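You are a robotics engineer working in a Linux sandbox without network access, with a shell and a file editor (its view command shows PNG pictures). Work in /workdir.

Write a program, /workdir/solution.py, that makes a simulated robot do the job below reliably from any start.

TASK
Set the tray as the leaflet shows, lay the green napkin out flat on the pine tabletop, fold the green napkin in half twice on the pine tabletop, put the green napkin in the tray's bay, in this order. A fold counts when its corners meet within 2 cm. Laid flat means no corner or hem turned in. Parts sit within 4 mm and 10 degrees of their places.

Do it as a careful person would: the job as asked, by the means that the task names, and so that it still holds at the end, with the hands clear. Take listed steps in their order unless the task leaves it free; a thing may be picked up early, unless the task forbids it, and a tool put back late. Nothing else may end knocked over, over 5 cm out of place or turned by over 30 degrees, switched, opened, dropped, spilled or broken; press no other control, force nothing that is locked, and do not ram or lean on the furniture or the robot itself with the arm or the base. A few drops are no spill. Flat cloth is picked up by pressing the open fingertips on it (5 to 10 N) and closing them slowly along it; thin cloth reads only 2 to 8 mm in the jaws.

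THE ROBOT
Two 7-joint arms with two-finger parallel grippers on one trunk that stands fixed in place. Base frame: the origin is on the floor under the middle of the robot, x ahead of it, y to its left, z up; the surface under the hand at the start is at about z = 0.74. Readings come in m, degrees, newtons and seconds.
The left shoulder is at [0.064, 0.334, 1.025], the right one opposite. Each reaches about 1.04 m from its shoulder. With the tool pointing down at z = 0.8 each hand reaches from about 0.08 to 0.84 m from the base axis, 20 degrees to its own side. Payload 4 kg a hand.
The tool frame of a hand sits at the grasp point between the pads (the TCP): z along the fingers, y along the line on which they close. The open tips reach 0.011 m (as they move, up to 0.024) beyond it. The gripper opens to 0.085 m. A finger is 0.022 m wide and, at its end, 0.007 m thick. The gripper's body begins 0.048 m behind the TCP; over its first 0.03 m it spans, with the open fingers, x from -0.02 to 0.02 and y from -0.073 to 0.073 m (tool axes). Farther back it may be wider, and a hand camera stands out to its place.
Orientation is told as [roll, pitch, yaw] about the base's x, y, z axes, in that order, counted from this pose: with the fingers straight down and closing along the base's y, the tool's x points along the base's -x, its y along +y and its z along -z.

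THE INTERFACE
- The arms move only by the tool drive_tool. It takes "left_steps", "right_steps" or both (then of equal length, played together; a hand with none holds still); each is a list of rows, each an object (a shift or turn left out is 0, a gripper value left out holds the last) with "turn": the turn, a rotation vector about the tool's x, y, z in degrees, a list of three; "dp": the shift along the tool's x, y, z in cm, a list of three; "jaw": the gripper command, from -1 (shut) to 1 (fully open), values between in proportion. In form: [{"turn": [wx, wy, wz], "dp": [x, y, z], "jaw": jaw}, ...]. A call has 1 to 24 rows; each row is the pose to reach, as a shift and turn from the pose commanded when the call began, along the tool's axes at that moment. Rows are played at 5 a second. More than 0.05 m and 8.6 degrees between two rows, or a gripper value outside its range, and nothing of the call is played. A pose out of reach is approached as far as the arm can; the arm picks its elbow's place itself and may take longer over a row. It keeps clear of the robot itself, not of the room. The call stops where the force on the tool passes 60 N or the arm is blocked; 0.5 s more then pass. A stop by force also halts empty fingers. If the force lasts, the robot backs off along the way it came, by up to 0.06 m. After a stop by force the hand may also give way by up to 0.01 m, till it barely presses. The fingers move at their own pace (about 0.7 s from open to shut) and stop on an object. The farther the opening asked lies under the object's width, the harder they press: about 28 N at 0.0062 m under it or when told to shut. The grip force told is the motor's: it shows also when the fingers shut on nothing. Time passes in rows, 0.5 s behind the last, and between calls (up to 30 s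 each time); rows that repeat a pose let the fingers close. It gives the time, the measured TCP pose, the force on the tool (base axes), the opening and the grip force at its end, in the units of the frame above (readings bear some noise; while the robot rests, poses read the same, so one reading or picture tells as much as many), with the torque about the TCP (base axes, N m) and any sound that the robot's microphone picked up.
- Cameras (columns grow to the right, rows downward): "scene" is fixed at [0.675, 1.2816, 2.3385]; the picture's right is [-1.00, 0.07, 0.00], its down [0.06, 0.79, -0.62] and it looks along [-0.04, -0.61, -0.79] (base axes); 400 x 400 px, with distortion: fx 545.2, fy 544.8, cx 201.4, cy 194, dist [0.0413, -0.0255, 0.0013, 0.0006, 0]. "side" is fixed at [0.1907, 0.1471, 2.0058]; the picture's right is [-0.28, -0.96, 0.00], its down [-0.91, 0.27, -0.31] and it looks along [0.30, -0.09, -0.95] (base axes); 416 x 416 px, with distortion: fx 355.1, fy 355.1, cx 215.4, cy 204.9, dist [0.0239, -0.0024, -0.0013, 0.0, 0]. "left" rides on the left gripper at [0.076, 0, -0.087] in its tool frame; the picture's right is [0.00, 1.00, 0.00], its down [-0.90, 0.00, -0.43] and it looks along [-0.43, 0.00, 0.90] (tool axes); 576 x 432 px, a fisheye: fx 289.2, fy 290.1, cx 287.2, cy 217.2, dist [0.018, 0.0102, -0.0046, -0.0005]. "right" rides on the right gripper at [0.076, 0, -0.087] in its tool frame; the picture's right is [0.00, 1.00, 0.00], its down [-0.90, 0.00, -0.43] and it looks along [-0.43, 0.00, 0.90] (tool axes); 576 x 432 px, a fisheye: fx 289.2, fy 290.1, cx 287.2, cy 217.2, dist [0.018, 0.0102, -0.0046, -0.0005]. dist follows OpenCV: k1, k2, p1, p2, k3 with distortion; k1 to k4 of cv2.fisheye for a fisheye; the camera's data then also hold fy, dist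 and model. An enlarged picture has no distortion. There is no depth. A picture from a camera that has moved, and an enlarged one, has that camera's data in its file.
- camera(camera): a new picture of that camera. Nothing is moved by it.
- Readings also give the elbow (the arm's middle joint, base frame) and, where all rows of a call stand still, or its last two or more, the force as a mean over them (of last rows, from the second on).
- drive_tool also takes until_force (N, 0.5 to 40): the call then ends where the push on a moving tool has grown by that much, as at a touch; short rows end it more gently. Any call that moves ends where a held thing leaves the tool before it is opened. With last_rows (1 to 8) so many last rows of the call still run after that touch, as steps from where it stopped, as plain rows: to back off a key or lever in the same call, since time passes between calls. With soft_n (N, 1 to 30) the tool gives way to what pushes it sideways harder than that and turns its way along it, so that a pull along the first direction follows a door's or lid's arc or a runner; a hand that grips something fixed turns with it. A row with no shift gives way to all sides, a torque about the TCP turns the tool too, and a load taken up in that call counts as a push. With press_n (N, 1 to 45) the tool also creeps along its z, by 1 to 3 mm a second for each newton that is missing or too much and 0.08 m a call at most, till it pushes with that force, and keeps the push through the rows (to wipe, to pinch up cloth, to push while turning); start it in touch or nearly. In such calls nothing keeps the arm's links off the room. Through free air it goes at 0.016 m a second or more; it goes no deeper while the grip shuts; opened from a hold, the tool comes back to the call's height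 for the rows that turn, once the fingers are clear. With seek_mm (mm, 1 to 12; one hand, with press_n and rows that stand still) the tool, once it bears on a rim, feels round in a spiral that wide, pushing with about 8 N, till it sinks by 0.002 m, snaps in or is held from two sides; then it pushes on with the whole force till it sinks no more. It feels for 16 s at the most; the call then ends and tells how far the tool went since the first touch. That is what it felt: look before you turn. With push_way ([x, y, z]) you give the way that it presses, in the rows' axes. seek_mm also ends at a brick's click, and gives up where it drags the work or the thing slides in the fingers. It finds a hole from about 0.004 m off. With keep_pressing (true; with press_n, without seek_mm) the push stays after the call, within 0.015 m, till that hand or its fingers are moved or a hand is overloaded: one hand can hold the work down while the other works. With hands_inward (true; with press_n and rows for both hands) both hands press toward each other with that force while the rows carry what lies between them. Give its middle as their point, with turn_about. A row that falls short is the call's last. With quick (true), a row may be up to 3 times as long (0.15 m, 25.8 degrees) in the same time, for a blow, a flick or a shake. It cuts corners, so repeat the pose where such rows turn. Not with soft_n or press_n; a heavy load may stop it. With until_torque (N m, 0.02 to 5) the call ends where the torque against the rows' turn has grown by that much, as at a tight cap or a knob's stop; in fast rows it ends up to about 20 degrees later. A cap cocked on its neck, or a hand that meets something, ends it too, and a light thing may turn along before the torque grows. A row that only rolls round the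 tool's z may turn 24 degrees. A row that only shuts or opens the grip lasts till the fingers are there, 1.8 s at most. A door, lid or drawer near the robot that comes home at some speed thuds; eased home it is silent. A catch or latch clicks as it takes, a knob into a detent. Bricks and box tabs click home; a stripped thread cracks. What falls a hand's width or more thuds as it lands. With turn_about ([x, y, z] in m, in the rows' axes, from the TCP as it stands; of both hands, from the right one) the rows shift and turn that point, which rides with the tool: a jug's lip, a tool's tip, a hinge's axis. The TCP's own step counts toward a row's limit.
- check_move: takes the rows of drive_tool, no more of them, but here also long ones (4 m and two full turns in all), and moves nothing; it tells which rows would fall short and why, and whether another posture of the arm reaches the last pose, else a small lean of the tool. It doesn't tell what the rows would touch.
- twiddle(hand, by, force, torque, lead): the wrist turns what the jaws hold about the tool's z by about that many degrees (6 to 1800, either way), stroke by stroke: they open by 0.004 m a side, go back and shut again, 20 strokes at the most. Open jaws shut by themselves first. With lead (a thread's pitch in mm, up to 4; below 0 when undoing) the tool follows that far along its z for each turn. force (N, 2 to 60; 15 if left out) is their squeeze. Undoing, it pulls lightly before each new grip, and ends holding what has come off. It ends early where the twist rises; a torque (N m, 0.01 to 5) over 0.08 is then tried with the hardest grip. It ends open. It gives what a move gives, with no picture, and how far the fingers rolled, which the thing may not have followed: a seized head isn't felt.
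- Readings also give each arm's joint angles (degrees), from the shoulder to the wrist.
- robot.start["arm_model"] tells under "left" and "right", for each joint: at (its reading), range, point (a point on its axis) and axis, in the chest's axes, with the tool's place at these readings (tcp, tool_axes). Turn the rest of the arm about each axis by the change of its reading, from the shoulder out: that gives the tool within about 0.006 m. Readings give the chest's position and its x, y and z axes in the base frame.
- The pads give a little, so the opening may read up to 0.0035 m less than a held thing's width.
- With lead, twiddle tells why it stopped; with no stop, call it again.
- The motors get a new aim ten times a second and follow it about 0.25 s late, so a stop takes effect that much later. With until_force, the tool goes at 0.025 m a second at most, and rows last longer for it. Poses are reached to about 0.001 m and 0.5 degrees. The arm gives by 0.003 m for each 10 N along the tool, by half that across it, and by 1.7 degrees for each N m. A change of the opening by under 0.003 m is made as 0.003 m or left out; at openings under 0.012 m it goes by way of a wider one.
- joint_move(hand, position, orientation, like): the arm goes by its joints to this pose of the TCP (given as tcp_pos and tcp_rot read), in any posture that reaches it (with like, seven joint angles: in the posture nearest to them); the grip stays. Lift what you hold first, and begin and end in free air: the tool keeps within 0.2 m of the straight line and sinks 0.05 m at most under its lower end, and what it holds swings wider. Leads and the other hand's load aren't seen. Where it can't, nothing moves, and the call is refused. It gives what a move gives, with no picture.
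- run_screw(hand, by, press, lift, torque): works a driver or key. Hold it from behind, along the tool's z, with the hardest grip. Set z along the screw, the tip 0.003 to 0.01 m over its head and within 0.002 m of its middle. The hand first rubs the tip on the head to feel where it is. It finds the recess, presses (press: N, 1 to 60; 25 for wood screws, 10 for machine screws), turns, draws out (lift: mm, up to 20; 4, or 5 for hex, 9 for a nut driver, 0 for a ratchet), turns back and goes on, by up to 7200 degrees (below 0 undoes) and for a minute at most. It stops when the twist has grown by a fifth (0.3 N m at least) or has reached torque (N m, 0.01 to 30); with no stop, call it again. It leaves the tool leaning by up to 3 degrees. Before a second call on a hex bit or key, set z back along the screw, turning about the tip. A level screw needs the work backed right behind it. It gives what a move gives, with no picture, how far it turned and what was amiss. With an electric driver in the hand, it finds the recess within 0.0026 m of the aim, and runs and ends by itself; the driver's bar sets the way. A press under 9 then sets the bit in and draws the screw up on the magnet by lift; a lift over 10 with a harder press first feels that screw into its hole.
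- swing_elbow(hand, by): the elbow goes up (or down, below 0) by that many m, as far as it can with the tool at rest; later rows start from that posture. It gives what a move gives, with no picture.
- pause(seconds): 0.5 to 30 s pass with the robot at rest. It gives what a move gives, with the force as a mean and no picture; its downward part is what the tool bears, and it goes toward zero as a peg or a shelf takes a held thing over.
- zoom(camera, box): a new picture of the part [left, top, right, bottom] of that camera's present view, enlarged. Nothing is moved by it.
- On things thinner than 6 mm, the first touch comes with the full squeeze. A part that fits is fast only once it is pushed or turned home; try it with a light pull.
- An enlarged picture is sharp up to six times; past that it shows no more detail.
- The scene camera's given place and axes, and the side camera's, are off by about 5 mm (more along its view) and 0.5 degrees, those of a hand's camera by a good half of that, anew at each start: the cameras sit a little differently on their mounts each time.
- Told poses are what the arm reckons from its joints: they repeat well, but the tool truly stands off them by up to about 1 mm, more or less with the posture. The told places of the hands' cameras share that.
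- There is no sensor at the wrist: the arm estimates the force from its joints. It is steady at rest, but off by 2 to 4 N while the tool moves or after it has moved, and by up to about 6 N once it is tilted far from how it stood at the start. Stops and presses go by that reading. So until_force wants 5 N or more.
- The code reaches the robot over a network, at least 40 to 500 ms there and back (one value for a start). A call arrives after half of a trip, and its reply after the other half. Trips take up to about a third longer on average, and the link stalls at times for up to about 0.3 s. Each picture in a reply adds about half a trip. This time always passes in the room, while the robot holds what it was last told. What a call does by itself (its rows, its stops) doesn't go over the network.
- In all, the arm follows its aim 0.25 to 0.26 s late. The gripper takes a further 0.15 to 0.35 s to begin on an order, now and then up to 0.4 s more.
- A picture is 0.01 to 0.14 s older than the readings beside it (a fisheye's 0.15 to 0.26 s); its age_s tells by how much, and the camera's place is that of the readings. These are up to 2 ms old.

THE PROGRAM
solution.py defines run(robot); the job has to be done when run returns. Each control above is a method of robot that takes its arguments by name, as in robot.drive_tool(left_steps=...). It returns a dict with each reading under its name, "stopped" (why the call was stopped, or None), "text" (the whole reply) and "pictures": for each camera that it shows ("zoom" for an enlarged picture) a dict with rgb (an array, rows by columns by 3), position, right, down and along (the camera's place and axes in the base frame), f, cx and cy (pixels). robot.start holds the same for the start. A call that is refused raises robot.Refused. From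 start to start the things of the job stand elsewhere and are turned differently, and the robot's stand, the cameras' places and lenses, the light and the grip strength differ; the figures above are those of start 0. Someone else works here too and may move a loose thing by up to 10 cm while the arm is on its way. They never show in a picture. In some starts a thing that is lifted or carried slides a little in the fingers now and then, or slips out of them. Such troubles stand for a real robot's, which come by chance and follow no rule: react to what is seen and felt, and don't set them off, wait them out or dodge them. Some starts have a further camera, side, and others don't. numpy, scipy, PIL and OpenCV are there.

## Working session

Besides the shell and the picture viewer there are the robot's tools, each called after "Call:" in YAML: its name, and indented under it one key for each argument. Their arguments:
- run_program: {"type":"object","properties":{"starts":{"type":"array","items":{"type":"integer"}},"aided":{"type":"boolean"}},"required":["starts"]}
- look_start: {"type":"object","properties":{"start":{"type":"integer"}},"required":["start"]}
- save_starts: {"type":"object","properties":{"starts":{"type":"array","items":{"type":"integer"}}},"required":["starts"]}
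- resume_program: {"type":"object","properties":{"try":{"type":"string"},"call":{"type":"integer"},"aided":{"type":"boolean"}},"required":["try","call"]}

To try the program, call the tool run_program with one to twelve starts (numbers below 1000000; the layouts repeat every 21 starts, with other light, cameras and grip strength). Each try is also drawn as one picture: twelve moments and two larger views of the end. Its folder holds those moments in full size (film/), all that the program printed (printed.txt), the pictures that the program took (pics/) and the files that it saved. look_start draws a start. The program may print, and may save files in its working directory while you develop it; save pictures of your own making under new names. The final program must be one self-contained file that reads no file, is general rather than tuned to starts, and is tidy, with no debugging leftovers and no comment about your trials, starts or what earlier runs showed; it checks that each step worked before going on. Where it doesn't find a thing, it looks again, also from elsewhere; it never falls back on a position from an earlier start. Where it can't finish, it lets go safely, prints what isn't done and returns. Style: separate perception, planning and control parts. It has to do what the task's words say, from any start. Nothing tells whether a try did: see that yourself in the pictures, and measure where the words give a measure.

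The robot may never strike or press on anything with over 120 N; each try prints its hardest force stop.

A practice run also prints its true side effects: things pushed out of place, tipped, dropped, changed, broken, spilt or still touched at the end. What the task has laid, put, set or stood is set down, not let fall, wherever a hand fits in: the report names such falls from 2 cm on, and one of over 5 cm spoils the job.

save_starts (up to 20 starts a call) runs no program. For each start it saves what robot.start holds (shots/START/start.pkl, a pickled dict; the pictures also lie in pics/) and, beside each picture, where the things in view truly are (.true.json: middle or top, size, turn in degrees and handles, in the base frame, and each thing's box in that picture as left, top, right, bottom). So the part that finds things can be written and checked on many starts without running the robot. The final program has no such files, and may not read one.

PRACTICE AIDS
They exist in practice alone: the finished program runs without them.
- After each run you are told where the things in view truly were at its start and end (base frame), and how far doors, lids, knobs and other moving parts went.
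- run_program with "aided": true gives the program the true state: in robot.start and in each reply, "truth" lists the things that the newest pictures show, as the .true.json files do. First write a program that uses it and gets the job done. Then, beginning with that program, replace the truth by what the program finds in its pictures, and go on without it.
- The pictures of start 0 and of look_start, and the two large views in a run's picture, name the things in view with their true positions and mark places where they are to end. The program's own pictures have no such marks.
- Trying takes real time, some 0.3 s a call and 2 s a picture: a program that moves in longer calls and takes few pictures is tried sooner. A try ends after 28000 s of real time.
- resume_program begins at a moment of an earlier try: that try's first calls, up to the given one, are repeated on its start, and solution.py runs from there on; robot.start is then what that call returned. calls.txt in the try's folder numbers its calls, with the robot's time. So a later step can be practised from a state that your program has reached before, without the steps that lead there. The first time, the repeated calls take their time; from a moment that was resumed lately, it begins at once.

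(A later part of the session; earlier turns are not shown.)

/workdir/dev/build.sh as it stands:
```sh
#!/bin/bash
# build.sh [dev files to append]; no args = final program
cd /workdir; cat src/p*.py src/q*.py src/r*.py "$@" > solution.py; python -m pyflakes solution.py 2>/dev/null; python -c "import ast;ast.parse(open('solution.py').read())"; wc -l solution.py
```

```bash
cd /workdir; cat src/r2_bench.py src/r3_tray.py
```

```text
class Bench:
    """Takes the cameras to where they see things, and keeps what they have shown of the table."""

    def __init__(self, arms):
        self.arms = arms
        self.tray = self.leaflet = self.card_block = self.near_edge = self.right_edge = None
        self.loose, self.filled, self.stray = [], [], None

    def solids(self, but=None):
        """Everything that the hands have to keep clear of."""
        solids = tray_solids(self.tray)
        solids += [solid_of(part) for part in self.loose + [place.part(self.tray) for place in self.filled] if part is not but]
        if self.card_block:
            solids.append(Solid(self.card_block, CARD_BLOCK_HALF, 0, CARD_BLOCK_TOP))
        if self.leaflet:
            solids.append(leaflet_solid(self.leaflet))
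        if self.right_edge is not None:
            solids.append(wall_beyond(self.right_edge))
        return solids

    def travel(self, hand, q, gap):
        """Moves an empty hand round what stands in its way."""
        for goal in route(hand, self.arms.pose(hand), q, hand_points(gap), self.solids()):
            for stage in np.linspace(self.arms.pose(hand), goal, self.stages(hand, goal) + 1)[1:]:
                self.mind_elbow(hand)
                self.arms.move({hand: stage}, gap, hold=1)

    def stages(self, hand, goal):
        """In how many stages a hand goes to a goal. The elbow swings aside as the hand turns, so near the wall they are short."""
        roll = abs(posture(hand, goal)[0] - posture(hand, self.arms.pose(hand))[0])[6]
        return 1 + int(0.003 * roll / max(0.06, self.elbow_room(elbow_of(hand, goal))))

    def elbow_room(self, elbow):
        return np.inf if self.right_edge is None else elbow[1] - ELBOW_ROOM - self.right_edge + WALL_GAP

    def mind_elbow(self, hand):
        self.arms.raise_elbow(hand, 0.02 if self.elbow_room(self.arms.reading[hand + '_elbow']) < 0.075 else 0.07)

    def view(self, hand, points, height, heading=0):
        outline, solids = hand_points(FULL_GAP), self.solids()
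        for rise, turn in product((0, 0.05, 0.12), (0, -45, 45)):
            q = view_pose(hand, points, height + rise, heading + turn, lambda q: clearance(hand, q, outline, solids))
            if q is not None:
                return self.travel(hand, q, FULL_GAP)
        raise Trouble(f'the {hand} hand cannot get a view of {np.mean(points, axis=0).round(2)}')

    def park(self, hand):
        self.travel(hand, REST[hand], FULL_GAP)

    def get_bearings(self):
        """Finds the tray, the leaflet and the table's edges, and corrects the seats of both cameras on the tray."""
        for hand in HANDS:
            self.arms.reseat(hand, REST[hand])
        pictures = [self.locate_tray()]
        beside = self.tray.point((0, -TRAY_HALF[1] - 0.14), TABLE_Z)
        for offset in ((-0.08, 0), (0.18, 0), (0.10, -0.05), (-0.15, -0.05)):
            self.view('right', square(beside + np.r_[offset, 0], 0.14), 0.39)
            pictures.append(self.arms.look('right'))
            self.leaflet = find_leaflet(pictures[-1], self.tray) if offset[0] > 0 else self.leaflet
            edges = self._edges(pictures, beside)
            if self.leaflet and edges:
                break
        else:
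            raise Trouble("the leaflet or the table's edges were not found")
        self.near_edge, self.right_edge = edges
        self.correct_camera('right', pictures, [(0.19, 0), (0.28, -70)])
        self.near_edge, self.right_edge = self._edges(pictures, beside) or edges
        self.view('left', square(self.tray.point((0, 0.15), TABLE_Z), 0.2), 0.40)
        self.correct_camera('left', [self.arms.look('left')], [(0.18, -20)])

    def correct_camera(self, hand, pictures, views):
        """Adds close pictures of the tray, from some heights and headings, to those at hand and calibrates on them all."""
        points = self.tray.point((0.115, 0), TRAY_TOP) + box((0.075, 0.125), [0])
        for rise in (0, 0.03, 0.06):
            close = []
            for height, heading in views:
                self.view(hand, points, height + rise, heading)
                close.append(self.arms.zoom(hand, points))
            tray, support = calibrate(pictures + close, self.tray, movable=hand == 'right')
            if support > 0.4:
                self.tray = tray
                return self.park(hand)
        raise Trouble(f"the {hand} camera's pictures of the tray do not agree")

    def locate_tray(self):
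        """Looks over the table from above until the tray shows; returns that picture."""
        for x, y in ((0.45, -0.25), (0.55, -0.10), (0.35, -0.10), (0.50, -0.40)):
            self.arms.move({'right': pose([x, y, 1.15], 0, (-15, 0))}, hold=1)
            picture = self.arms.look('right')
            tray = find_tray(picture)
            if tray:
                self.tray = tray
                return picture
        raise Trouble('the tray was not found')

    def check_tray(self, picture, spot):
        """Takes the tray's place anew from a close picture of a spot on it; tells whether it showed where it was thought to be."""
        tray, support = refit_tray(picture, self.tray, spot)
        if support > 0.25:
            self.tray = tray
        return support > 0.25

    def inspect(self, centre, half, height, heading=0):
        """Looks at a level square; notes and returns the parts that stand there. A kind that has strayed is also looked
        for in the tray and on its side."""
        points = square(centre, half + 0.02, 0.06)
        self.view('right', points, height, heading)
        picture = self.arms.zoom('right', points)
        found = [part for part in spot_all(picture, centre, half)
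                 if self._possible(part) and floor_at(self.tray.local(part.foot), part.kind) == TABLE_Z]
        if self.stray:
            seated = [place.part(self.tray) for place in self.filled if (place.kind, self.stray) != (CUP, CANDLE)]
            for spot in (spot_in_tray, spot_toppled):
                for part in spot(picture, self.stray, centre, half, self.tray):
                    if apart(part, seated + found) and self._possible(part):
                        found.append(part)
        self.loose = found + [part for part in self.loose if apart(part, found)]
        self.card_block = next((Frame(*part.foot[:2], part.yaw) for part in found if abs(part.foot[2] - CARD_FOOT) < 0.001), self.card_block)
        return found

    def missing(self):
        """The kinds of those parts that are neither set nor known to stand anywhere."""
        return set(Counter(place.kind for place in LEAFLET_STEPS[len(self.filled):]) - Counter(part.kind for part in self.loose))

    def search(self):
        """Inspects the table square by square, beginning beside the tray, until no part is missing. Further rounds
        look from other places and closer."""
        for xs, ys, height, heading in (((0.12, 0.30, 0.48), (0.17, 0.41), 0.37, 0),
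                                        ((0.09, 0.21, 0.39, 0.53), (0.11, 0.29, 0.47, 0.65), 0.32, 0),
                                        ((0.09, 0.24, 0.39, 0.54), (0.09, 0.24, 0.39), 0.24, -45)):
            for y, x in product(ys, xs):
                if not self.missing():
                    return
                with suppress(Trouble):
                    self.inspect(np.array([self.near_edge + x, self.right_edge + y, TABLE_Z]), height * 0.38, height, heading)

    def _possible(self, part):
        """Whether a find can be a part, rather than a print on the leaflet or something beyond the table."""
        return leaflet_solid(self.leaflet).beside(part.middle) > 0.005 and (part.middle[:2] > (self.near_edge, self.right_edge)).all()

    @staticmethod
    def _edges(pictures, origin):
        near, right = table_edge(pictures, origin, 180, 0.13), table_edge(pictures, origin, -90, 0.2)
        return near and right and (origin[0] - near, origin[1] - right)


NEAR_NUDGES = np.array([(0, 0), (7, 0), (-7, 0), (0, 10), (0, -10), (14, 0), (-14, 0)]) * 1e-4
FAR_NUDGES = np.array([(0, 0), *product((0, 7, -7, 14, -14), (15, -15)), (21, 0), (-21, 0)]) * 1e-4


class TrayJob:
    """Sets the parts into the tray with the right hand, in the leaflet's order."""

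    def __init__(self, bench):
        self.bench, self.arms = bench, bench.arms
        self.place = self.grasp = self.held = self.goal_yaw = self.doubted = None

    def run(self):
        for self.place in LEAFLET_STEPS:
            setbacks = 0
            for _ in range(10):
                try:
                    if self.fill():
                        break
                except Trouble:
                    setbacks += 1
                    if setbacks > 2:
                        raise
                    if self.recover():
                        break
            else:
                raise Trouble(f'the {self.place.kind.name} could not be set')
            self.bench.filled.append(self.place)
            self.bench.stray = None

    def fill(self):
        """One attempt to fetch a part and seat it; tells whether it sits."""
        self.held = None
        part, tray = self.sight(self.place.kind), self.bench.tray
        self.grasp = None if part.toppled else plan_grasp(part, self.place.part(tray), self.bench.solids(but=part))
        if self.grasp is None:
            return self.stand_up(part) if part.toppled and part.kind is not CARD else self.fetch(part)
        self.goal_yaw = part.yaw + self.grasp.turn - tray.yaw
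        seen = self.confirm(part)
        if seen is None:
            self.arms.shift(['right'], 0.04 * UP)
            return False
        if not (self.pick(self.renew(part, seen)) and self.carry() and self.seat()):
            return self.set_aside()
        self.withdraw(self.grasp.loose_gap)
        return self.verify()

    def confirm(self, part):
        """The part as it shows from just over it, or None if it seems to have been moved. That view may be poor, so a part
        that was doubted and has been sighted again in the same place is taken to be there."""
        seen = fit_standing(self.approach(part), part, 0.005)
        if seen.support > 0.55 and norm(seen.foot - part.foot) < 0.005 and abs(wrap(seen.yaw - part.yaw)) < 5:
            return seen
        doubted, self.doubted = self.doubted, part
        return part if doubted and norm(doubted.foot - part.foot) < 0.003 else None

    def stand_up(self, part):
        """Stands a toppled part up in the bay, taking it from the side on which a close look shows its top. One that rests
        on its top is taken as if it lay level, and so needs two goes."""
        for lie in ways_to_lie(part):
            level = laid(lie, lie.yaw, min(lie.tilt, 95))
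            self.grasp = plan_righting(level, self.bench.tray, self.bench.solids(but=part))
            if self.grasp is None:
                continue
            if top_signs(self.approach(level), lie) > 1 or lie.tilt > 115:
                self.pick(self.renew(part, laid(level, self.grasp.heading, level.tilt)))
                return self.set_aside()
            self.arms.shift(['right'], 0.04 * UP)
        return self.fetch(part)

    def fetch(self, part):
        """Takes a part into the bay as it stands or lies, since the hand has more room there."""
        self.grasp = None if part.kind is CARD else plan_fetch(part, self.bench.solids(but=part))
        if self.grasp is None:
            raise Trouble(f'the hand has no way to take the {part.kind.name}')
        self.approach(part)
        self.pick(part)
        return self.set_aside(part.toppled)

    def set_aside(self, lying=False):
        """Takes what is held to the bay, where it can be taken afresh; then goes on as recover does."""
        if self.held and self.holds():
            goal, _ = plan_stand(self.held, self.arms.pose('right'), self.grasp.loose_gap, self.bench.tray, self.bench.solids(), lying)
            if goal is not None:
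                self.transport(shifted(goal, HEADROOM * UP))
        return self.recover()

    def recover(self):
        """Sets down what is still between the fingers and looks for a part that has left them; tells whether it is in its seat."""
        arms, bench = self.arms, self.bench
        spot = np.r_[arms.pose('right')[:2], TABLE_Z]
        if self.held and arms.grips('right') and arms.gap('right') > 0.0003:
            arms.shift(['right'], min(0, TABLE_Z - self.carried().foot[2]) * UP, step=0.005, until_force=6)
        self.withdraw(min(arms.gap('right') + 0.006, FULL_GAP) if arms.gap('right') > 0.0003 else 0.0)
        if not self.held:
            return False
        bench.stray = self.place.kind
        if self.verify():
            return True
        bench.inspect(spot, 0.135, 0.37)
        return False

    def sight(self, kind):
        """A loose part of a kind, as a close look from above shows it: one that has strayed onto the tray or toppled, else the nearest."""
        bench = self.bench
        for heading in (0, 0, -45, 45):
            bench.search()
            if not any(part.kind is kind for part in bench.loose):
                raise Trouble(f'no {kind.name} was found')
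            guess = min((part for part in bench.loose if part.kind is kind), key=lambda part: (part.foot[2] < BAY_Z, part.foot[0]))
            found = [part for part in bench.inspect(np.r_[guess.middle[:2], guess.foot[2]], 0.075, 0.20, heading) if part.kind is kind]
            part = next((part for part in found if not apart(part, [guess])), None)
            if part and kind.grooves and not part.toppled:
                picture = self.arms.zoom('right', square(part.foot, 0.04, 0.04))
                fitted = fit_standing(picture, part, 0.003)
                return self.renew(part, replace(fitted, axes=yaw_axes(pumpkin_turn(picture, fitted))))
            if part:
                return part
            bench.loose = [part for part in bench.loose if part is not guess]
            bench.inspect(guess.foot, 0.135, 0.37)
        raise Trouble(f'the {kind.name} did not show in a close look')

    def renew(self, old, new):
        self.bench.loose[self.bench.loose.index(old)] = new
        return new

    def approach(self, part):
        """Brings the open hand over a part; returns a picture of it from there."""
        over = shifted(self.grasp.pose(part), (part.kind.height - part.kind.grip + 0.035) * UP)
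        self.bench.travel('right', shifted(over, 0.04 * UP), FULL_GAP)
        self.bench.mind_elbow('right')
        self.arms.move({'right': over}, hold=1)
        return self.arms.zoom('right', square(part.middle - 0.03 * UP, 0.04, 0.07))

    def pick(self, part):
        """Takes hold of a part; tells whether the fingers shut on it."""
        arms, q = self.arms, self.grasp.pose(part)
        arms.wait(['right'], 2, self.grasp.open_gap)
        arms.move({'right': [shifted(q, 0.8 * (arms.pose('right') - q)[2] * UP), q]}, step=0.005, hold=1, until_force=10)
        if not arms.stopped():
            arms.shut(['right'])
        if not self.holds():
            return False
        self.bench.loose.remove(part)
        self.held = in_hand(part, arms.pose('right'))
        self.held.foot[1] = 0
        return True

    def holds(self):
        arms, gap = self.arms, self.arms.gap('right')
        return arms.grips('right') and gap > 0.0003 and abs(gap - self.grasp.width) < self.grasp.leeway and not arms.lost()

    def carried(self):
        return in_room(self.held, self.arms.pose('right'))

    def over_seat(self, height, nudge=(0, 0)):
        """The pose that has the held part's foot at a height over its seat."""
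        goal = self.place.part(self.bench.tray, self.goal_yaw)
        return pose_for(self.held, replace(goal, foot=np.r_[goal.foot[:2] + nudge, height]), self.grasp.heading + self.grasp.turn)

    def transport(self, goal):
        """Takes the held part to a pose by a low way, for as long as it is held."""
        arms, bench = self.arms, self.bench
        way = low_route(arms.pose('right'), goal, hand_points(self.grasp.width), self.held, bench.solids(), (bench.near_edge, bench.right_edge))
        arms.move({'right': way[0]}, step=0.01)
        for stage in np.array_split(way[1:], min(bench.stages('right', goal), len(way) - 1)):
            if self.holds():
                arms.move({'right': stage}, step=0.02, hold=1)
            if self.holds():
                bench.mind_elbow('right')

    def carry(self):
        """Brings the held part over its seat and takes aim; tells whether it is still held."""
        for _ in range(2):
            self.transport(self.over_seat(self.place.rim + HEADROOM))
            if not self.holds() or self.aim(0.002):
                return self.holds()
            self.arms.shift(['right'], 0.08 * UP)
            self.bench.locate_tray()
        raise Trouble('the tray does not show under the hand')

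    def aim(self, leeway):
        """Measures the tray and the held part in one picture, so that the camera's errors cancel; tells whether the tray showed."""
        part = self.carried()
        picture = self.arms.zoom('right', square(part.foot, 0.06, part.kind.height))
        seen = fit_held(picture, part)
        if seen.support > 0.55 and norm((seen.foot - part.foot)[:2]) < leeway:
            self.held = in_hand(seen, self.arms.pose('right'))
        return self.bench.check_tray(picture, self.place.spot)

    def seat(self):
        """Lowers the held part into its seat; tells whether it stands there, still held.

        A part that bears too early is on the rim or has slid down in the fingers. Setting it on the rim on purpose
        tells its true height, and a picture taken there tells how far it is from its seat.
        """
        seated = self.touch(0, (0, 0))
        for rise, nudges in ((self.place.rim - self.place.floor, NEAR_NUDGES), (0, FAR_NUDGES)):
            seated = seated or self.touch(rise + 0.004, (-0.005, 0)) or self.feel(nudges)
        return seated and self.holds()

    def feel(self, nudges):
        """Takes aim with the held part on the rim, and tries the spots round that; tells whether it got past the rim."""
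        self.held = in_hand(replace(self.carried(), foot=np.r_[self.carried().foot[:2], self.place.rim]), self.arms.pose('right'))
        self.aim(0.004)
        return any(self.touch(0.004, nudge) for nudge in nudges)

    def touch(self, rise, nudge):
        """Raises the held part, moves it over its seat and lowers it until it bears; tells whether it got past the rim."""
        arms = self.arms
        height = self.carried().foot[2] + rise
        arms.move({'right': [shifted(arms.pose('right'), rise * UP), self.over_seat(height, nudge)]}, step=0.012, hold=1)
        if self.holds():
            arms.move({'right': self.over_seat(self.place.floor - 0.008, nudge)}, step=0.005, until_force=6)
        return not self.holds() or self.carried().foot[2] < self.place.rim - 0.003

    def withdraw(self, gap):
        """Opens the fingers and raises them over the parts."""
        self.arms.wait(['right'], 3, gap)
        q = self.arms.pose('right')
        self.arms.move({'right': [shifted(q, 0.02 * UP), shifted(q, max(0.03, TABLE_Z + 0.14 - q[2]) * UP)]}, gap, step=0.025)

    def verify(self):
        """Looks at the seat from above; a part that is there but does not sit right counts as loose again."""
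        place = self.place
        points = square(place.part(self.bench.tray).foot, 0.05, place.kind.height)
        self.bench.view('right', points, 0.18)
        picture = self.arms.zoom('right', points)
        self.bench.check_tray(picture, place.spot)
        part, sits = fit_seated(picture, place, self.bench.tray)
        self.bench.loose = [other for other in self.bench.loose if apart(other, [part])]
        if not sits:
            self.bench.stray = place.kind
            self.bench.loose += [part] * bool(part.support > 0.5)
        return sits
```

```bash
cd /workdir; cat src/r4_napkin.py src/r9_run.py; cat dev/dbg.py dev/cl.py dev/drops.py dev/notray.py
```

```text
class NapkinJob:
    """Lays the napkin flat, folds it twice and puts it into the bay."""

    def __init__(self, bench):
        self.bench, self.arms = bench, bench.arms
        self.sheet = self.corners = self.grips = None

    @property
    def edge(self):
        return self.bench.near_edge

    def lay_flat(self):
        """Draws the napkin square onto a free part of the table, until all of it lies there flat.
        Cloth wrinkles ahead of the hands and is drawn smooth behind them, so they press near the hem that leads."""
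        tray = self.bench.tray
        y = max(0.35 if self.edge < 0.34 else 0.30, tray.y + 0.42)
        self.survey(self.sheet.frame if self.sheet else Frame(self.edge + 0.19, tray.y + 0.36, 0), OPEN)
        for _ in range(6):
            now = self.sheet.frame
            on_table = self.sheet.outline[:, 0].min() > self.edge + 0.003
            if on_table and self.sheet.is_flat(OPEN) and abs(now.yaw) < 3 and abs(now.y - y) < 0.02:
                return
            forward = not on_table or now.x < self.edge + 0.2
            goal = Frame(self.edge + (0.21 if forward else 0.185), y, 0)
            clear = Frame(max(now.x, goal.x), now.y + np.clip(goal.y - now.y, -0.02, 0.06), now.yaw)
            self.drag([now, clear, goal], np.clip(3 * (goal.x - now.x), -0.08, 0.08))
            self.survey(goal, OPEN)
        raise Trouble('the napkin does not lie flat')

    def first_fold(self):
        for _ in range(4):
            self.bring_to_edge(OPEN, 0.0135)
            if self.take_hem(None, HEM_GAP) and self.fold(taut_spacing(self.grips), first_landing):
                return self.check_fold(HALVED[::-1])
            self.lay_flat()
        raise Trouble('the hands could not keep hold of the hem')

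    def second_fold(self):
        """Turns the halved napkin so that its open side is on the left, and folds its near end over."""
        edge, now = self.edge, self.sheet.frame
        y = np.interp(edge, [0.27, 0.42], [0.42, 0.35])
        pivot = max(y - 0.08, self.bench.tray.y + 0.325)
        self.slide(now, [Frame(edge + 0.17, pivot, now.yaw), Frame(edge + 0.21, pivot, 30), Frame(edge + 0.22, pivot + 0.01, 60),
                         Frame(edge + 0.22, pivot + 0.025, 90), Frame(edge + 0.21, y, 90)], -90)
        self.survey(Frame(edge + 0.21, y, 0), HALVED)
        for _ in range(4):
            self.bring_to_edge(HALVED, 0.0165)
            if self.take_hem(0.125, HEM_GAP) and self.fold(0.127, second_landing):
                return self.check_fold(QUARTERED)
            self.survey(self.sheet.frame, HALVED)
        raise Trouble('the hands could not keep hold of the hem')

    def put_in_bay(self):
        """Turns the folded napkin so that its corners are near and left, takes it there and lays it into the bay."""
        now = self.sheet.frame
        turned = Frame(self.edge + 0.15, now.y, 90)
        self.slide(now, [replace(turned, yaw=now.yaw), turned], -45)
        self.survey(replace(turned, yaw=0), QUARTERED)
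        self.look_at_tray()
        for _ in range(4):
            self.bring_to_edge(QUARTERED, 0.017)
            if self.take_hem(0.10, HEM_GAP + 0.01):
                carry, lay = bay_way(self.grips['left'][1] - 0.05, 0.10, self.edge, self.bench.tray)
                self.arms.move(carry, 0.0, step=0.025, hold=3)
                self.arms.move(lay, 0.0, step=0.016, hold=1)
                self.release(0.022)
                return self.check_bay()
            self.survey(self.sheet.frame, QUARTERED)
        raise Trouble('the hands could not take the folded napkin')

    def stand_by(self):
        """Takes the right hand out of the left one's way."""
        now, aside = self.arms.pose('right'), pose([self.edge + 0.15, -0.10, 0.97], -60, (0, -15))
        if norm((now - aside)[:3]) > 0.01:
            if now[2] < 0.9:
                self.arms.shift(['right'], (0.92 - now[2]) * UP)
            self.arms.reseat('right', aside)
            self.arms.wait(['right'], 1, FULL_GAP)

    def survey(self, guess, size):
        """Looks at the napkin from above, again from elsewhere if it is not where or what it should be."""
        self.stand_by()
        self.sheet, height = None, 0.12 + max(size)
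        for turn in (0, 90, -90, 0):
            middle = guess.point((0, 0), NAPKIN_Z)
            self.bench.view('left', guess.point(box(size / 2 + 0.01, [0]), TABLE_Z), height)
            sheet = find_napkin(self.arms.look('left'), middle, max(size) / 2 + 0.18, self.edge)
            if sheet and abs(2 * sheet.half - size).max() < 0.035 and norm(sheet.middle - middle) < 0.06:
                self.sheet = sheet
                return
            guess = sheet.frame if sheet else Frame(*(middle + 0.2 * unit(turn))[:2], 0)
            height += 0.03
        raise Trouble('the napkin does not show in the shape that it should have')

    def press_along(self, way, gap):
        """Presses the open fingertips on the napkin at the first poses and takes it along through the others."""
        def raised(rise):
            return {hand: shifted(q, rise * UP) for hand, q in way[0].items()}

        arms = self.arms
        arms.move([raised(0.12), raised(0.05), raised(0.002)], gap)
        arms.wait(way[0], 3, press_n=6)
        level = [{hand: shifted(q, (arms.pose(hand) - q)[2] * UP) for hand, q in poses.items()} for poses in way[1:]]
        arms.move(level, gap, step=0.018, press_n=6)
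        arms.shift(way[0], 0.05 * UP, gap=gap)

    def drag(self, frames, ahead):
        """Takes the open napkin through some places under both hands."""
        self.press_along(plan_drag(frames, ahead, self.bench.solids()), PAIR_GAP)

    def slide(self, start, frames, heading, spot=(0, 0)):
        """Takes the folded napkin through some places under the left hand."""
        self.press_along([{'left': press_pose(frame.point(spot, 0), frame.yaw + heading, SINGLE_GAP)} for frame in [start] + frames], SINGLE_GAP)

    def bring_to_edge(self, size, overhang):
        """Slides the napkin until its near hem stands over the table's edge."""
        for leeway in (0.004, 0.004, 0.004, 0.005, 0.006, 0.007):
            left, right = (self.sheet.corner(-1, side) for side in (1, -1))
            excess = self.edge - overhang - np.array([left[0], right[0]])
            if abs(excess[0]) < leeway and abs(excess[1]) < leeway + 0.003 * (size is not OPEN):
                return
            hem = Frame(*(left + right)[:2] / 2, bearing(left - right) - 90)
            goal = Frame(self.edge - overhang, hem.y, 0)
            if size is OPEN:
                self.drag([hem, goal], 0.13)
            else:
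                self.slide(hem, [replace(hem, yaw=0), goal], 0, (min(0.11, size[0] * 0.45), 0))
            self.survey(replace(goal, x=goal.x + size[0] / 2), size)
        raise Trouble("the napkin could not be brought to the table's edge")

    def holds(self):
        return all(self.arms.grips(hand) and self.arms.gap(hand) > 0.0005 for hand in HANDS)

    def take_hem(self, spacing, gap):
        """Shuts both hands on the hem where it stands over the edge. They back off again if a close look does not show
        its corners there, or if either hand misses it."""
        arms = self.arms
        expected = {hand: self.sheet.corner(-1, SIDE[hand]) for hand in (HANDS[:1] if spacing else HANDS)}
        approach = hem_approach(hem_grips(expected, self.edge, spacing), self.edge)[:-1]
        arms.move({'left': approach[0]['left']}, gap)
        arms.reseat('right', approach[0]['right'])
        arms.move(approach[1:], gap, step=0.03, hold=1)
        self.corners = {hand: self.close_look(hand, corner, -1, 0.022) for hand, corner in expected.items()}
        if all(corner is not None for corner in self.corners.values()):
            self.grips = hem_grips(self.corners, self.edge, spacing)
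            arms.move(hem_approach(self.grips, self.edge)[-2:], gap, step=0.012, hold=1)
            arms.shut(HANDS)
            arms.shift(HANDS, [-0.004, 0, 0], gap=0.0)
            if self.holds():
                arms.shift(HANDS, 0.010 * UP, gap=0.0, step=0.005)
                return True
        self.back_off(approach, gap)
        return False

    def back_off(self, approach, gap):
        self.arms.wait(HANDS, 3, gap)
        self.arms.move(approach[::-1], gap, step=0.025)

    def close_look(self, hand, guess, ahead, leeway):
        """The napkin's near or far corner on a hand's side, as that hand's camera shows it close to a guess; or None."""
        sheet = find_napkin(self.arms.look(hand), np.r_[guess[:2], NAPKIN_Z], 0.09, self.edge)
        if sheet and abs(sheet.frame.yaw) < 15 and norm((sheet.corner(ahead, SIDE[hand]) - guess)[:2]) < leeway:
            return sheet.corner(ahead, SIDE[hand])
        return None

    def fold(self, spacing, landing):
        """Lays the held hem over onto the far one, with the hands that far apart; tells whether they had hold of it all
        the way. They come down steeply at the end, or the upper layer would push the lower one along."""
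        grips = self.grips
        y = (grips['left'][1] + grips['right'][1]) / 2
        arc = fold_arc(y, spacing, self.edge)
        self.arms.move(arc, 0.0, step=0.02, hold=1)
        if not self.holds():
            self.arms.move(arc[-2::-1], 0.0, step=0.02)
            self.back_off(hem_approach(grips, self.edge)[:-1], HEM_GAP)
            return False
        targets = {hand: mirrored(grips[hand], corner, self.far_corner(hand, corner[1])) for hand, corner in self.corners.items()}
        goals = landing(targets, y, spacing, self.edge)
        for offset in ([-0.004, 0, 0.015], np.zeros(3)):
            self.arms.move({hand: shifted(q, offset) for hand, q in goals.items()}, 0.0, step=0.01, hold=1)
        self.release(0.018, 0.025)
        return True

    def far_corner(self, hand, y):
        for _ in range(3):
            corner = self.close_look(hand, np.array([self.edge + 0.245, y, NAPKIN_Z]), 1, 0.05)
            if corner is not None:
                return corner
            self.arms.shift(HANDS, [-0.015, 0, 0.01], gap=0.0, step=0.01, hold=1)
        raise Trouble("the napkin's far corner does not show")

    def release(self, gap, sweep=0.0):
        """Opens the fingers a little and takes them off the hem."""
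        arms = self.arms
        arms.wait(HANDS, 4, gap)
        arms.move({hand: way_off_hem(arms.pose(hand), sweep) for hand in HANDS}, gap, step=0.008)
        arms.shift(HANDS, [-0.02, 0, 0.08], gap=gap, hold=1)

    def check_fold(self, size):
        self.survey(Frame(self.edge + 0.16, self.sheet.frame.y, 0), size)
        if self.sheet.mismatch(size) > 0.025:
            raise Trouble("the napkin's corners do not meet")

    def look_at_tray(self):
        self.bench.view('right', self.bench.tray.point(box(TRAY_HALF, [0]), TRAY_TOP), 0.33)
        picture = self.arms.look('right')
        if not self.bench.check_tray(picture, BAY_CENTRE):
            picture = self.bench.locate_tray()
        self.stand_by()
        return picture

    def check_bay(self):
        self.arms.shift(HANDS, 0.06 * UP)
        self.arms.move({'left': REST['left']}, FULL_GAP)
        self.stand_by()
        picture, tray = self.look_at_tray(), self.bench.tray
        self.sheet = find_napkin(picture, tray.point(BAY_CENTRE, BAY_Z + 0.008), 0.2, 9)
        if not self.sheet or (abs(tray.local(self.sheet.outline) - BAY_CENTRE) > BAY_HALF + 0.005).any():
            raise Trouble('the napkin does not lie within the bay')


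def let_go(arms):
    """Lowers what a hand still holds until it bears, opens the fingers and raises the hands."""
    for hand in HANDS:
        try:
            if arms.grips(hand):
                arms.shift([hand], min(0, TABLE_Z + 0.02 - arms.pose(hand)[2]) * UP, step=0.005, until_force=6)
                arms.wait([hand], 4, arms.gap(hand) + 0.015)
            arms.shift([hand], max(0, TABLE_Z + 0.16 - arms.pose(hand)[2]) * UP, step=0.02)
        except Trouble as trouble:
            print(f'The {hand} hand could not be taken clear: {trouble}.')


def run(robot):
    arms = Arms(robot)
    bench = Bench(arms)
    napkin = NapkinJob(bench)
    steps = [('finding the things', bench.get_bearings), ('setting the tray', TrayJob(bench).run),
             ('laying the napkin flat', napkin.lay_flat), ('the first fold', napkin.first_fold),
             ('the second fold', napkin.second_fold), ('putting the napkin in the bay', napkin.put_in_bay)]
    for index, (_, step) in enumerate(steps):
        try:
            step()
        except Trouble as trouble:
            let_go(arms)
            print(f'Stopped because {trouble}. Not done: {", ".join(name for name, _ in steps[index:])}.')
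            return

# ---------------- development harness ----------------
import pickle, os, re, traceback, time
np.set_printoptions(precision=4, suppress=True, linewidth=200, legacy='1.25')
LOG = open('log.txt', 'a')
def log(*a): LOG.write(' '.join(str(x) for x in a)+'\n'); LOG.flush()
def mm(a, k=0): return np.round(np.array(a)*1000, k).tolist() if k else np.round(np.array(a)*1000).astype(int).tolist()
def startno():
    m = re.search(r'start(\d+)', os.getcwd()); return int(m.group(1)) if m else -1
class Spy:
    def __init__(s, robot): s.r = robot; s.tag = ''; s.truth = robot.start.get('truth', []); s.start = robot.start; s.Refused = robot.Refused; s.last = robot.start; s.f = open('rec.pk', 'wb'); s.n = 0; s.k = -1; s.arms = None; s.ymin = 0
    def __getattr__(s, name):
        def call(**kw):
            s.n += 1
            try: r = getattr(s.r, name)(**kw)
            except s.Refused as e: log('  REFUSED', s.n, s.tag, name, str(e)[:150]); raise
            if name in ('camera', 'zoom'):
                s.truth = r.get('truth', []); pic = dict(next(iter(r['pictures'].values()))); pic['rgb'] = cv2.imencode('.png', pic['rgb'])[1]; s.k += 1
                pickle.dump(dict(tag=s.tag, cam=kw['camera'], pic=pic, truth=s.truth, n=s.n, st={k: v for k, v in s.last.items() if k not in ('pictures', 'truth')},
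                                 mount={h: (c.mount.copy(), c.table_tint) for h, c in s.arms.camera.items()}), s.f); s.f.flush()
            else:
                s.last = r
                if r.get('stopped') and not kw.get('until_force') and not kw.get('press_n'): log('  stop', s.n, s.tag, r['stopped'][:70], *([np.round(r[h+'_joint angles']) for h in HANDS]+[r[h+'_elbow'] for h in HANDS]+[r[h+'_tcp_pos'] for h in HANDS] if 'held' not in r['stopped'] else []))
                s.ymin = min(s.ymin, r['right_elbow'][1])
                if name == 'swing_elbow': note('E%d' % (1000*norm(r[kw['hand']+'_elbow']-elbow_of(kw['hand'], s.arms.pose(kw['hand'])))))
            return r
        return call
    def things(s, name): return [o for o in s.truth if o['name'] == name]
def short(k): return k.name.split()[-2][:4]+k.name.split()[-1][:3]
def hook(cls, name, after=None, before=None, tag=None):
    f = getattr(cls, name)
    def g(self, *a, **k):
        old = SPY.tag
        if tag: SPY.tag = tag(self, *a) if callable(tag) else tag
        b = before(self, *a) if before else None
        r = f(self, *a, **k)
        if after:
            try: after(self, r, b, *a)
            except Exception: log('hook', name, traceback.format_exc()[-200:])
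        SPY.tag = old
        return r
    setattr(cls, name, g)
def tdiff(part):
    os_ = SPY.things(part.kind.name)
    if not os_: return None
    o = min(os_, key=lambda o: norm(np.array(o['centre'][:2])-part.foot[:2]))
    return mm(part.middle-o['centre'] if part.toppled else part.foot-np.r_[o['centre'][:2], o['foot_top_z'][0]])+([round(wrap(part.yaw-o['yaw']-90))] if part.kind is CARD or part.kind.grooves else [])+(['tilt', o['tilt']] if o['tilt'] > 2 else [])
LINE = []
def note(*a): LINE.append(' '.join(str(x) for x in a))
def flush(): log(*LINE); LINE.clear()
tj = lambda t: (lambda s, *a: t+' '+short(s.place.kind))
hook(Bench, 'get_bearings', lambda s, r, b: log('start', startno(), 'tray', mm([s.tray.x, s.tray.y]), round(s.tray.yaw, 1), 'leaf', mm(s.tray.local([s.leaflet.x, s.leaflet.y])), 'edges', mm([s.near_edge-s.tray.x, s.right_edge-s.tray.y]), *[mm(c.mount) for c in s.arms.camera.values()]), tag='cal')
hook(Bench, 'search', lambda s, r, b: SPY.k > b and note('search%d' % (SPY.k-b), ','.join(short(p.kind)[:5]+'%d' % (p.support*10) for p in s.loose)), lambda s: SPY.k, tag='search')
hook(Bench, 'check_tray', lambda s, r, b, p, sp: note('T', mm(s.tray.point((.13, 0), 0)-b.point((.13, 0), 0), 1)[:2], round(s.tray.yaw, 1)) if r else note('NOTRAY'), lambda s, p, sp: s.tray)
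hook(TrayJob, 'fill', lambda s, r, b: (note('OK' if r else 'FAIL', 't%d' % SPY.last['time'], 'n%d' % SPY.n), flush()), lambda s: note(short(s.place.kind), 'k%d' % (SPY.k+1)))
hook(TrayJob, 'sight', lambda s, r, b, k: note('look', round(r.support, 2), *(['LYING az%d t%d' % (r.yaw, r.tilt)] if r.toppled else []), tdiff(r)), tag=tj('look'))
hook(TrayJob, 'approach', lambda s, r, b, p: note('g%d/%d/%d' % (s.grasp.heading, s.grasp.pitch, s.grasp.turn), 'top%.1f' % top_signs(r, p) if p.toppled else '' if fit_standing(r, p, .005).support > .55 else 'MOVED'), tag=tj('pre'))
_ps = plan_stand
hook(TrayJob, 'transport', lambda s, r, b, g: abs(s.grasp.pitch)+20 < norm(g[4:]) and note('stand h%d' % g[3], np.round(SPY.last['right_joint angles']).astype(int).tolist(), mm(s.arms.pose('right')[:3]-g[:3])), tag=tj('carry'))
hook(TrayJob, 'fetch', None, lambda s, p: note('FETCH'))
hook(TrayJob, 'pick', lambda s, r, b, p: note('gap', s.arms.gap('right'), '' if r else 'MISS '+s.arms.stopped()[:60]), tag=tj('pick'))
hook(TrayJob, 'aim', lambda s, r, b, l: note('aim', mm(s.carried().foot-b.foot, 1)[:2], round(s.carried().yaw-b.yaw, 1), round(s.held.support, 2), tdiff(s.carried())), lambda s, l: s.carried(), tag=tj('aim'))
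hook(TrayJob, 'touch', lambda s, r, b, *a: note('z%.1f' % (1000*(s.carried().foot[2]-s.place.floor))))
hook(TrayJob, 'verify', lambda s, r, b: note('set', tdiff(s.place.part(s.bench.tray))), tag=tj('set'))
_fs = fit_seated
def fit_seated(picture, place, tray):
    p, ok = _fs(picture, place, tray); note('seen', round(p.support, 2), mm(p.foot-place.part(tray).foot)[:2], round(wrap(p.yaw-tray.yaw))); return p, ok
_ai = Arms.__init__
def _init(self, robot): _ai(self, robot); SPY.arms = self
Arms.__init__ = _init
_run = run
def print(*a): flush(); log('PRINT', *a)
def run(robot):
    global SPY
    SPY = Spy(robot)
    try: _run(SPY)
    except Exception: flush(); log(traceback.format_exc()[-600:])
    log('end t', SPY.last['time'], 'cpu', round(time.process_time()), 'elbow y', SPY.ymin)
def _lost(s):
    if s.held is None: return
    old = SPY.tag; SPY.tag = 'lost'; k = s.place.kind; b = s.carried().foot; O = [s.bench.tray.x, s.bench.tray.y, TABLE_Z]
    T = [o for o in SPY.r.camera(camera='scene').get('truth', []) if o['name'] == k.name]; SPY.n += 1; SPY.tag = old
    note('LOST at', mm(b-O), 'gap', s.arms.gap('right'), [(mm(np.array(o['centre'])-O), o['tilt']) for o in T])
hook(TrayJob, 'recover', None, _lost, tag=tj('lost'))
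_lr = low_route
def low_route(start, goal, outline, held, solids, edges):
    t = time.process_time(); w = _lr(start, goal, outline, held, solids, edges); z = np.array([in_room(held, q).foot[2] for q in w])-TABLE_Z
    note('h%d/%d/%d' % (z[0]*1000, z.mean()*1000, z.max()*1000)); return w
_T = Trouble.__init__
def _ti(s, *a): note('TROUBLE', *a); _T(s, *a)
Trouble.__init__ = _ti
def dump(bench, **k):
    a = bench.arms; kinds = lambda p: (p.kind.name, p.foot, p.axes, p.support)
    fr = lambda f: f and (f.x, f.y, f.yaw)
    pickle.dump(dict(frames=[fr(f) for f in (bench.tray, bench.leaflet, bench.card_block)], edges=(bench.near_edge, bench.right_edge), loose=[kinds(p) for p in bench.loose], filled=len(bench.filled),
                     cams={h: (c.mount, c.table_tint) for h, c in a.camera.items()}, heading=a.heading, **k), open('state_%d.pk' % SPY.n, 'wb'))
hook(TrayJob, 'fill', None, lambda s: dump(s.bench))

# ---- cloth harness ----
def tnap():
    o = SPY.things('green napkin'); return np.array(o[0]['own_corners']) if o else None
def spread(C): return mm(max(norm(a-b) for a in C for b in C))
def peek(s, tag):
    old = SPY.tag; SPY.tag = tag; s.arms.look('left'); SPY.tag = old; return tnap()
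def _surv(s, r, b, *a):
    h = s.sheet; C = tnap(); O = np.array([s.edge, 0, NAPKIN_Z])
    note('| S', mm([h.frame.x-s.edge, h.frame.y]), round(h.frame.yaw, 1), mm(2*h.half), 'rag', mm(h.ragged()), 'ov', mm([s.edge-h.corner(-1, k)[0] for k in (1, -1)]))
hook(NapkinJob, 'survey', _surv, tag='survey')
hook(NapkinJob, 'take_hem', lambda s, r, b, *a: note('hem', mm([s.arms.gap(h) for h in HANDS], 1), '' if r else 'MISS'), tag='hem')
def _far(s, r, b, hand, guess, ahead, leeway):
    C = tnap()
    if r is None: note('NOCORNER')
    else: note('cnr', mm(r[0]-s.edge), *[str(mm((r-c)[:2])).replace(' ', '') for c in (C if C is not None else []) if norm(c-r) < 0.03 and (C[:, 1].max()-C[:, 1].min() > 0.2)])
hook(NapkinJob, 'close_look', _far, tag=lambda s, h, g, a, l: 'near' if a > 0 else 'hem')
for nm in ('lay_flat', 'first_fold', 'second_fold', 'put_in_bay'):
    def _aft(s, r, b, nm=nm):
        C = tnap()
        if C is not None:
            if nm == 'first_fold': note('ERR1', mm(C[3]-C[0]), mm(C[2]-C[1]))
            if nm == 'second_fold': note('ERR2', spread(C), mm((C-C.mean(0))[:, :2]))
            if nm == 'put_in_bay': note('END', spread(C), mm((C-C.mean(0))[:, :2]), mm(s.bench.tray.local(s.sheet.middle)-BAY_CENTRE), mm(2*s.sheet.half), SPY.things('green napkin')[0].get('top_z'))
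        note('t%d' % SPY.last['time'], 'n%d' % SPY.n); flush()
    hook(NapkinJob, nm, _aft, lambda s, nm=nm: note(nm, 'k%d' % (SPY.k+1)), tag=nm)
for nm in ('lay_flat', 'first_fold', 'second_fold', 'put_in_bay'):
    hook(NapkinJob, nm, None, lambda s, nm=nm: dump(s.bench, step=nm, sheet=s.sheet and ((s.sheet.frame.x, s.sheet.frame.y, s.sheet.frame.yaw), s.sheet.half, s.sheet.outline)))
hook(NapkinJob, 'release', None, lambda s, *g: note('J', *np.round(SPY.last['right_joint angles']).astype(int)[[2, 4, 5]]))
hook(Arms, 'shut', lambda s, r, b, h: len(h) == 2 and note('F', *[round(SPY.last[k+'_force'][0]) for k in h]))
_fl = first_landing
def first_landing(targets, y0, spacing, near_edge):
    y = (SPY.arms.pose('left')[1]+SPY.arms.pose('right')[1])/2; q = _fl(targets, y0, spacing, near_edge)
    note('FL dy', mm((targets['left'][1]+targets['right'][1])/2-y, 1), 'sk', mm((targets['left']-targets['right'])[0]/2, 1), 'cy', mm((q['left'][1]+q['right'][1])/2-y, 1), 'cs', mm((q['left']-q['right'])[0]/2, 1)); return q
hook(NapkinJob, 'release', None, lambda s, *g: peek(s, 'pre') is None)

# ---- lets parts topple on their way, to practise the recovery ----
RNG = np.random.default_rng(startno()); DROPPED = set(); _carry = TrayJob.carry
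WHICH = set(RNG.permutation([0, 1, 2, 3, 5, 6, 5, 6, 7, 8])[:6])
def _drop(s):
    b, a, k, n = s.bench, s.arms, s.place.kind, len(s.bench.filled)
    if n in DROPPED or n not in WHICH: return _carry(s)
    DROPPED.add(n); q0 = a.pose('right'); src = b.tray.local(q0[:3]); solids = b.solids()
    for i in range(4000):
        if i % 400 == 0: az = RNG.uniform(-180, 180)
        loc = src+(np.array(s.place.spot[:2])-src)*RNG.uniform(0, 1)+RNG.uniform(-.05, .05, 2); z = floor_at(loc, k); z = TRAY_TOP if z == SEAT_Z else z
        sign = RNG.choice([-1, 1]); h = wrap(az+(sign < 0)*180); tilt = sign*(RNG.uniform(62, 68) if k is CUP else RNG.uniform(40, 50))
        q = pose(b.tray.point(loc, z), h, (s.grasp.pitch+tilt)*unit(h)); q[2] += z+.01-in_room(s.held, q).points(hull_of(k))[:, 2].min(); hull = in_room(s.held, q).points(hull_of(k))
        if max(arm_strain('right', shifted(q, r*UP)) for r in (0, .1)) < .9 and clearance('right', q, hand_points(s.grasp.open_gap), solids) > .01 and min(o.distance(hull).min() for o in solids[5:]) > .02 and min(o.distance(hull).min() for o in solids) > .004: break
    else: note('nospot'); return _carry(s)
    a.shift(['right'], .11*UP); a.move({'right': [np.r_[(a.pose('right')[:2]+q[:2])/2, .92, a.pose('right')[3:]], np.r_[q[:2], .92, q[3:]], q]}, step=.03, hold=1)
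    a.wait(['right'], 4, s.grasp.open_gap); a.shift(['right'], .1*UP, gap=s.grasp.open_gap); a.wait(['right'], 3, 0.0); note('DROP az%d' % az)
    return False
TrayJob.carry = _drop
_tr = TrayJob.run
def _only(s): _tr(s); raise Trouble('tray done')
TrayJob.run = _only
TrayJob.run = lambda s: s.bench.filled.extend(LEAFLET_STEPS)
```

```bash
cd /workdir; dev/build.sh dev/dbg.py dev/cl.py; cat dev/sum.sh dev/errs.py
```

```text
2154 solution.py
#!/bin/bash
# sum.sh NNN : short summary of a batch
cd /workdir; for d in runs/$1_*; do f=$d/log.txt
echo "${d#runs/} L$(( ${d##*start} % 21 )) ok$(grep -c ' OK t' $f) $(grep -ho 'ERR1 [^t]*' $f | sed 's/, /,/g')$(grep -ho 'ERR2 [0-9]*' $f) $(grep -ho 'END [0-9]*' $f) S$(grep -o '| S' $f | wc -l) $(grep -h '^end' $f | cut -d' ' -f3)"
grep -h -o -E "^[a-z]+ k[0-9]+.*(MOVED|MISS|LOST).*|NOCORNER|NOTRAY|PRINT.*|.*Error.*|REFUSED.*|stop .*" $f | grep -v 'held thing left the tool; the comm$' | grep -v 'held thing left the tool; the comman$' | sed -E 's/ (search|look) .* g-?[0-9]+\// g../; s/, /,/g' | cut -c1-${2:-170} | sed 's/^/     /'
done
import glob,re,sys,numpy as np
A=[];B=[];E=[]
for g in sys.argv[1:]:
  for d in sorted(glob.glob('/workdir/runs/'+g+'_*')):
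    t=open(d+'/log.txt').read()
    m1=re.search(r'ERR1 (\[.*?\]) (\[.*?\])',t); m2=re.search(r'ERR2 (\d+) (\[\[.*?\]\])',t); m3=re.search(r'END (\d+) (\[\[.*?\]\])',t)
    if not m1: continue
    row=[d.split('/')[-1].replace('_start',' '),'L%d'%(int(d.split('start')[1])%21),eval(m1[1])[:2],eval(m1[2])[:2]]; E.append(row[2]+row[3])
    for m,L in((m2,A),(m3,B)):
        if m: C=np.array(eval(m[2]))[:,:2]; C=(C-C[2])[[1,0,3]]; L.append(C); row+=['|',m[1],*C.tolist()]
    print(' '.join(str(x).replace(', ',',') for x in row))
f=lambda a: str(np.round(a,1).tolist()).replace(', ',',')
for n,L in(('E1',E),('F2 C1,C0,C3',A),('END',B)):
    if L: print(n,f(np.mean(L,0)),'sd',f(np.std(L,0)))
```

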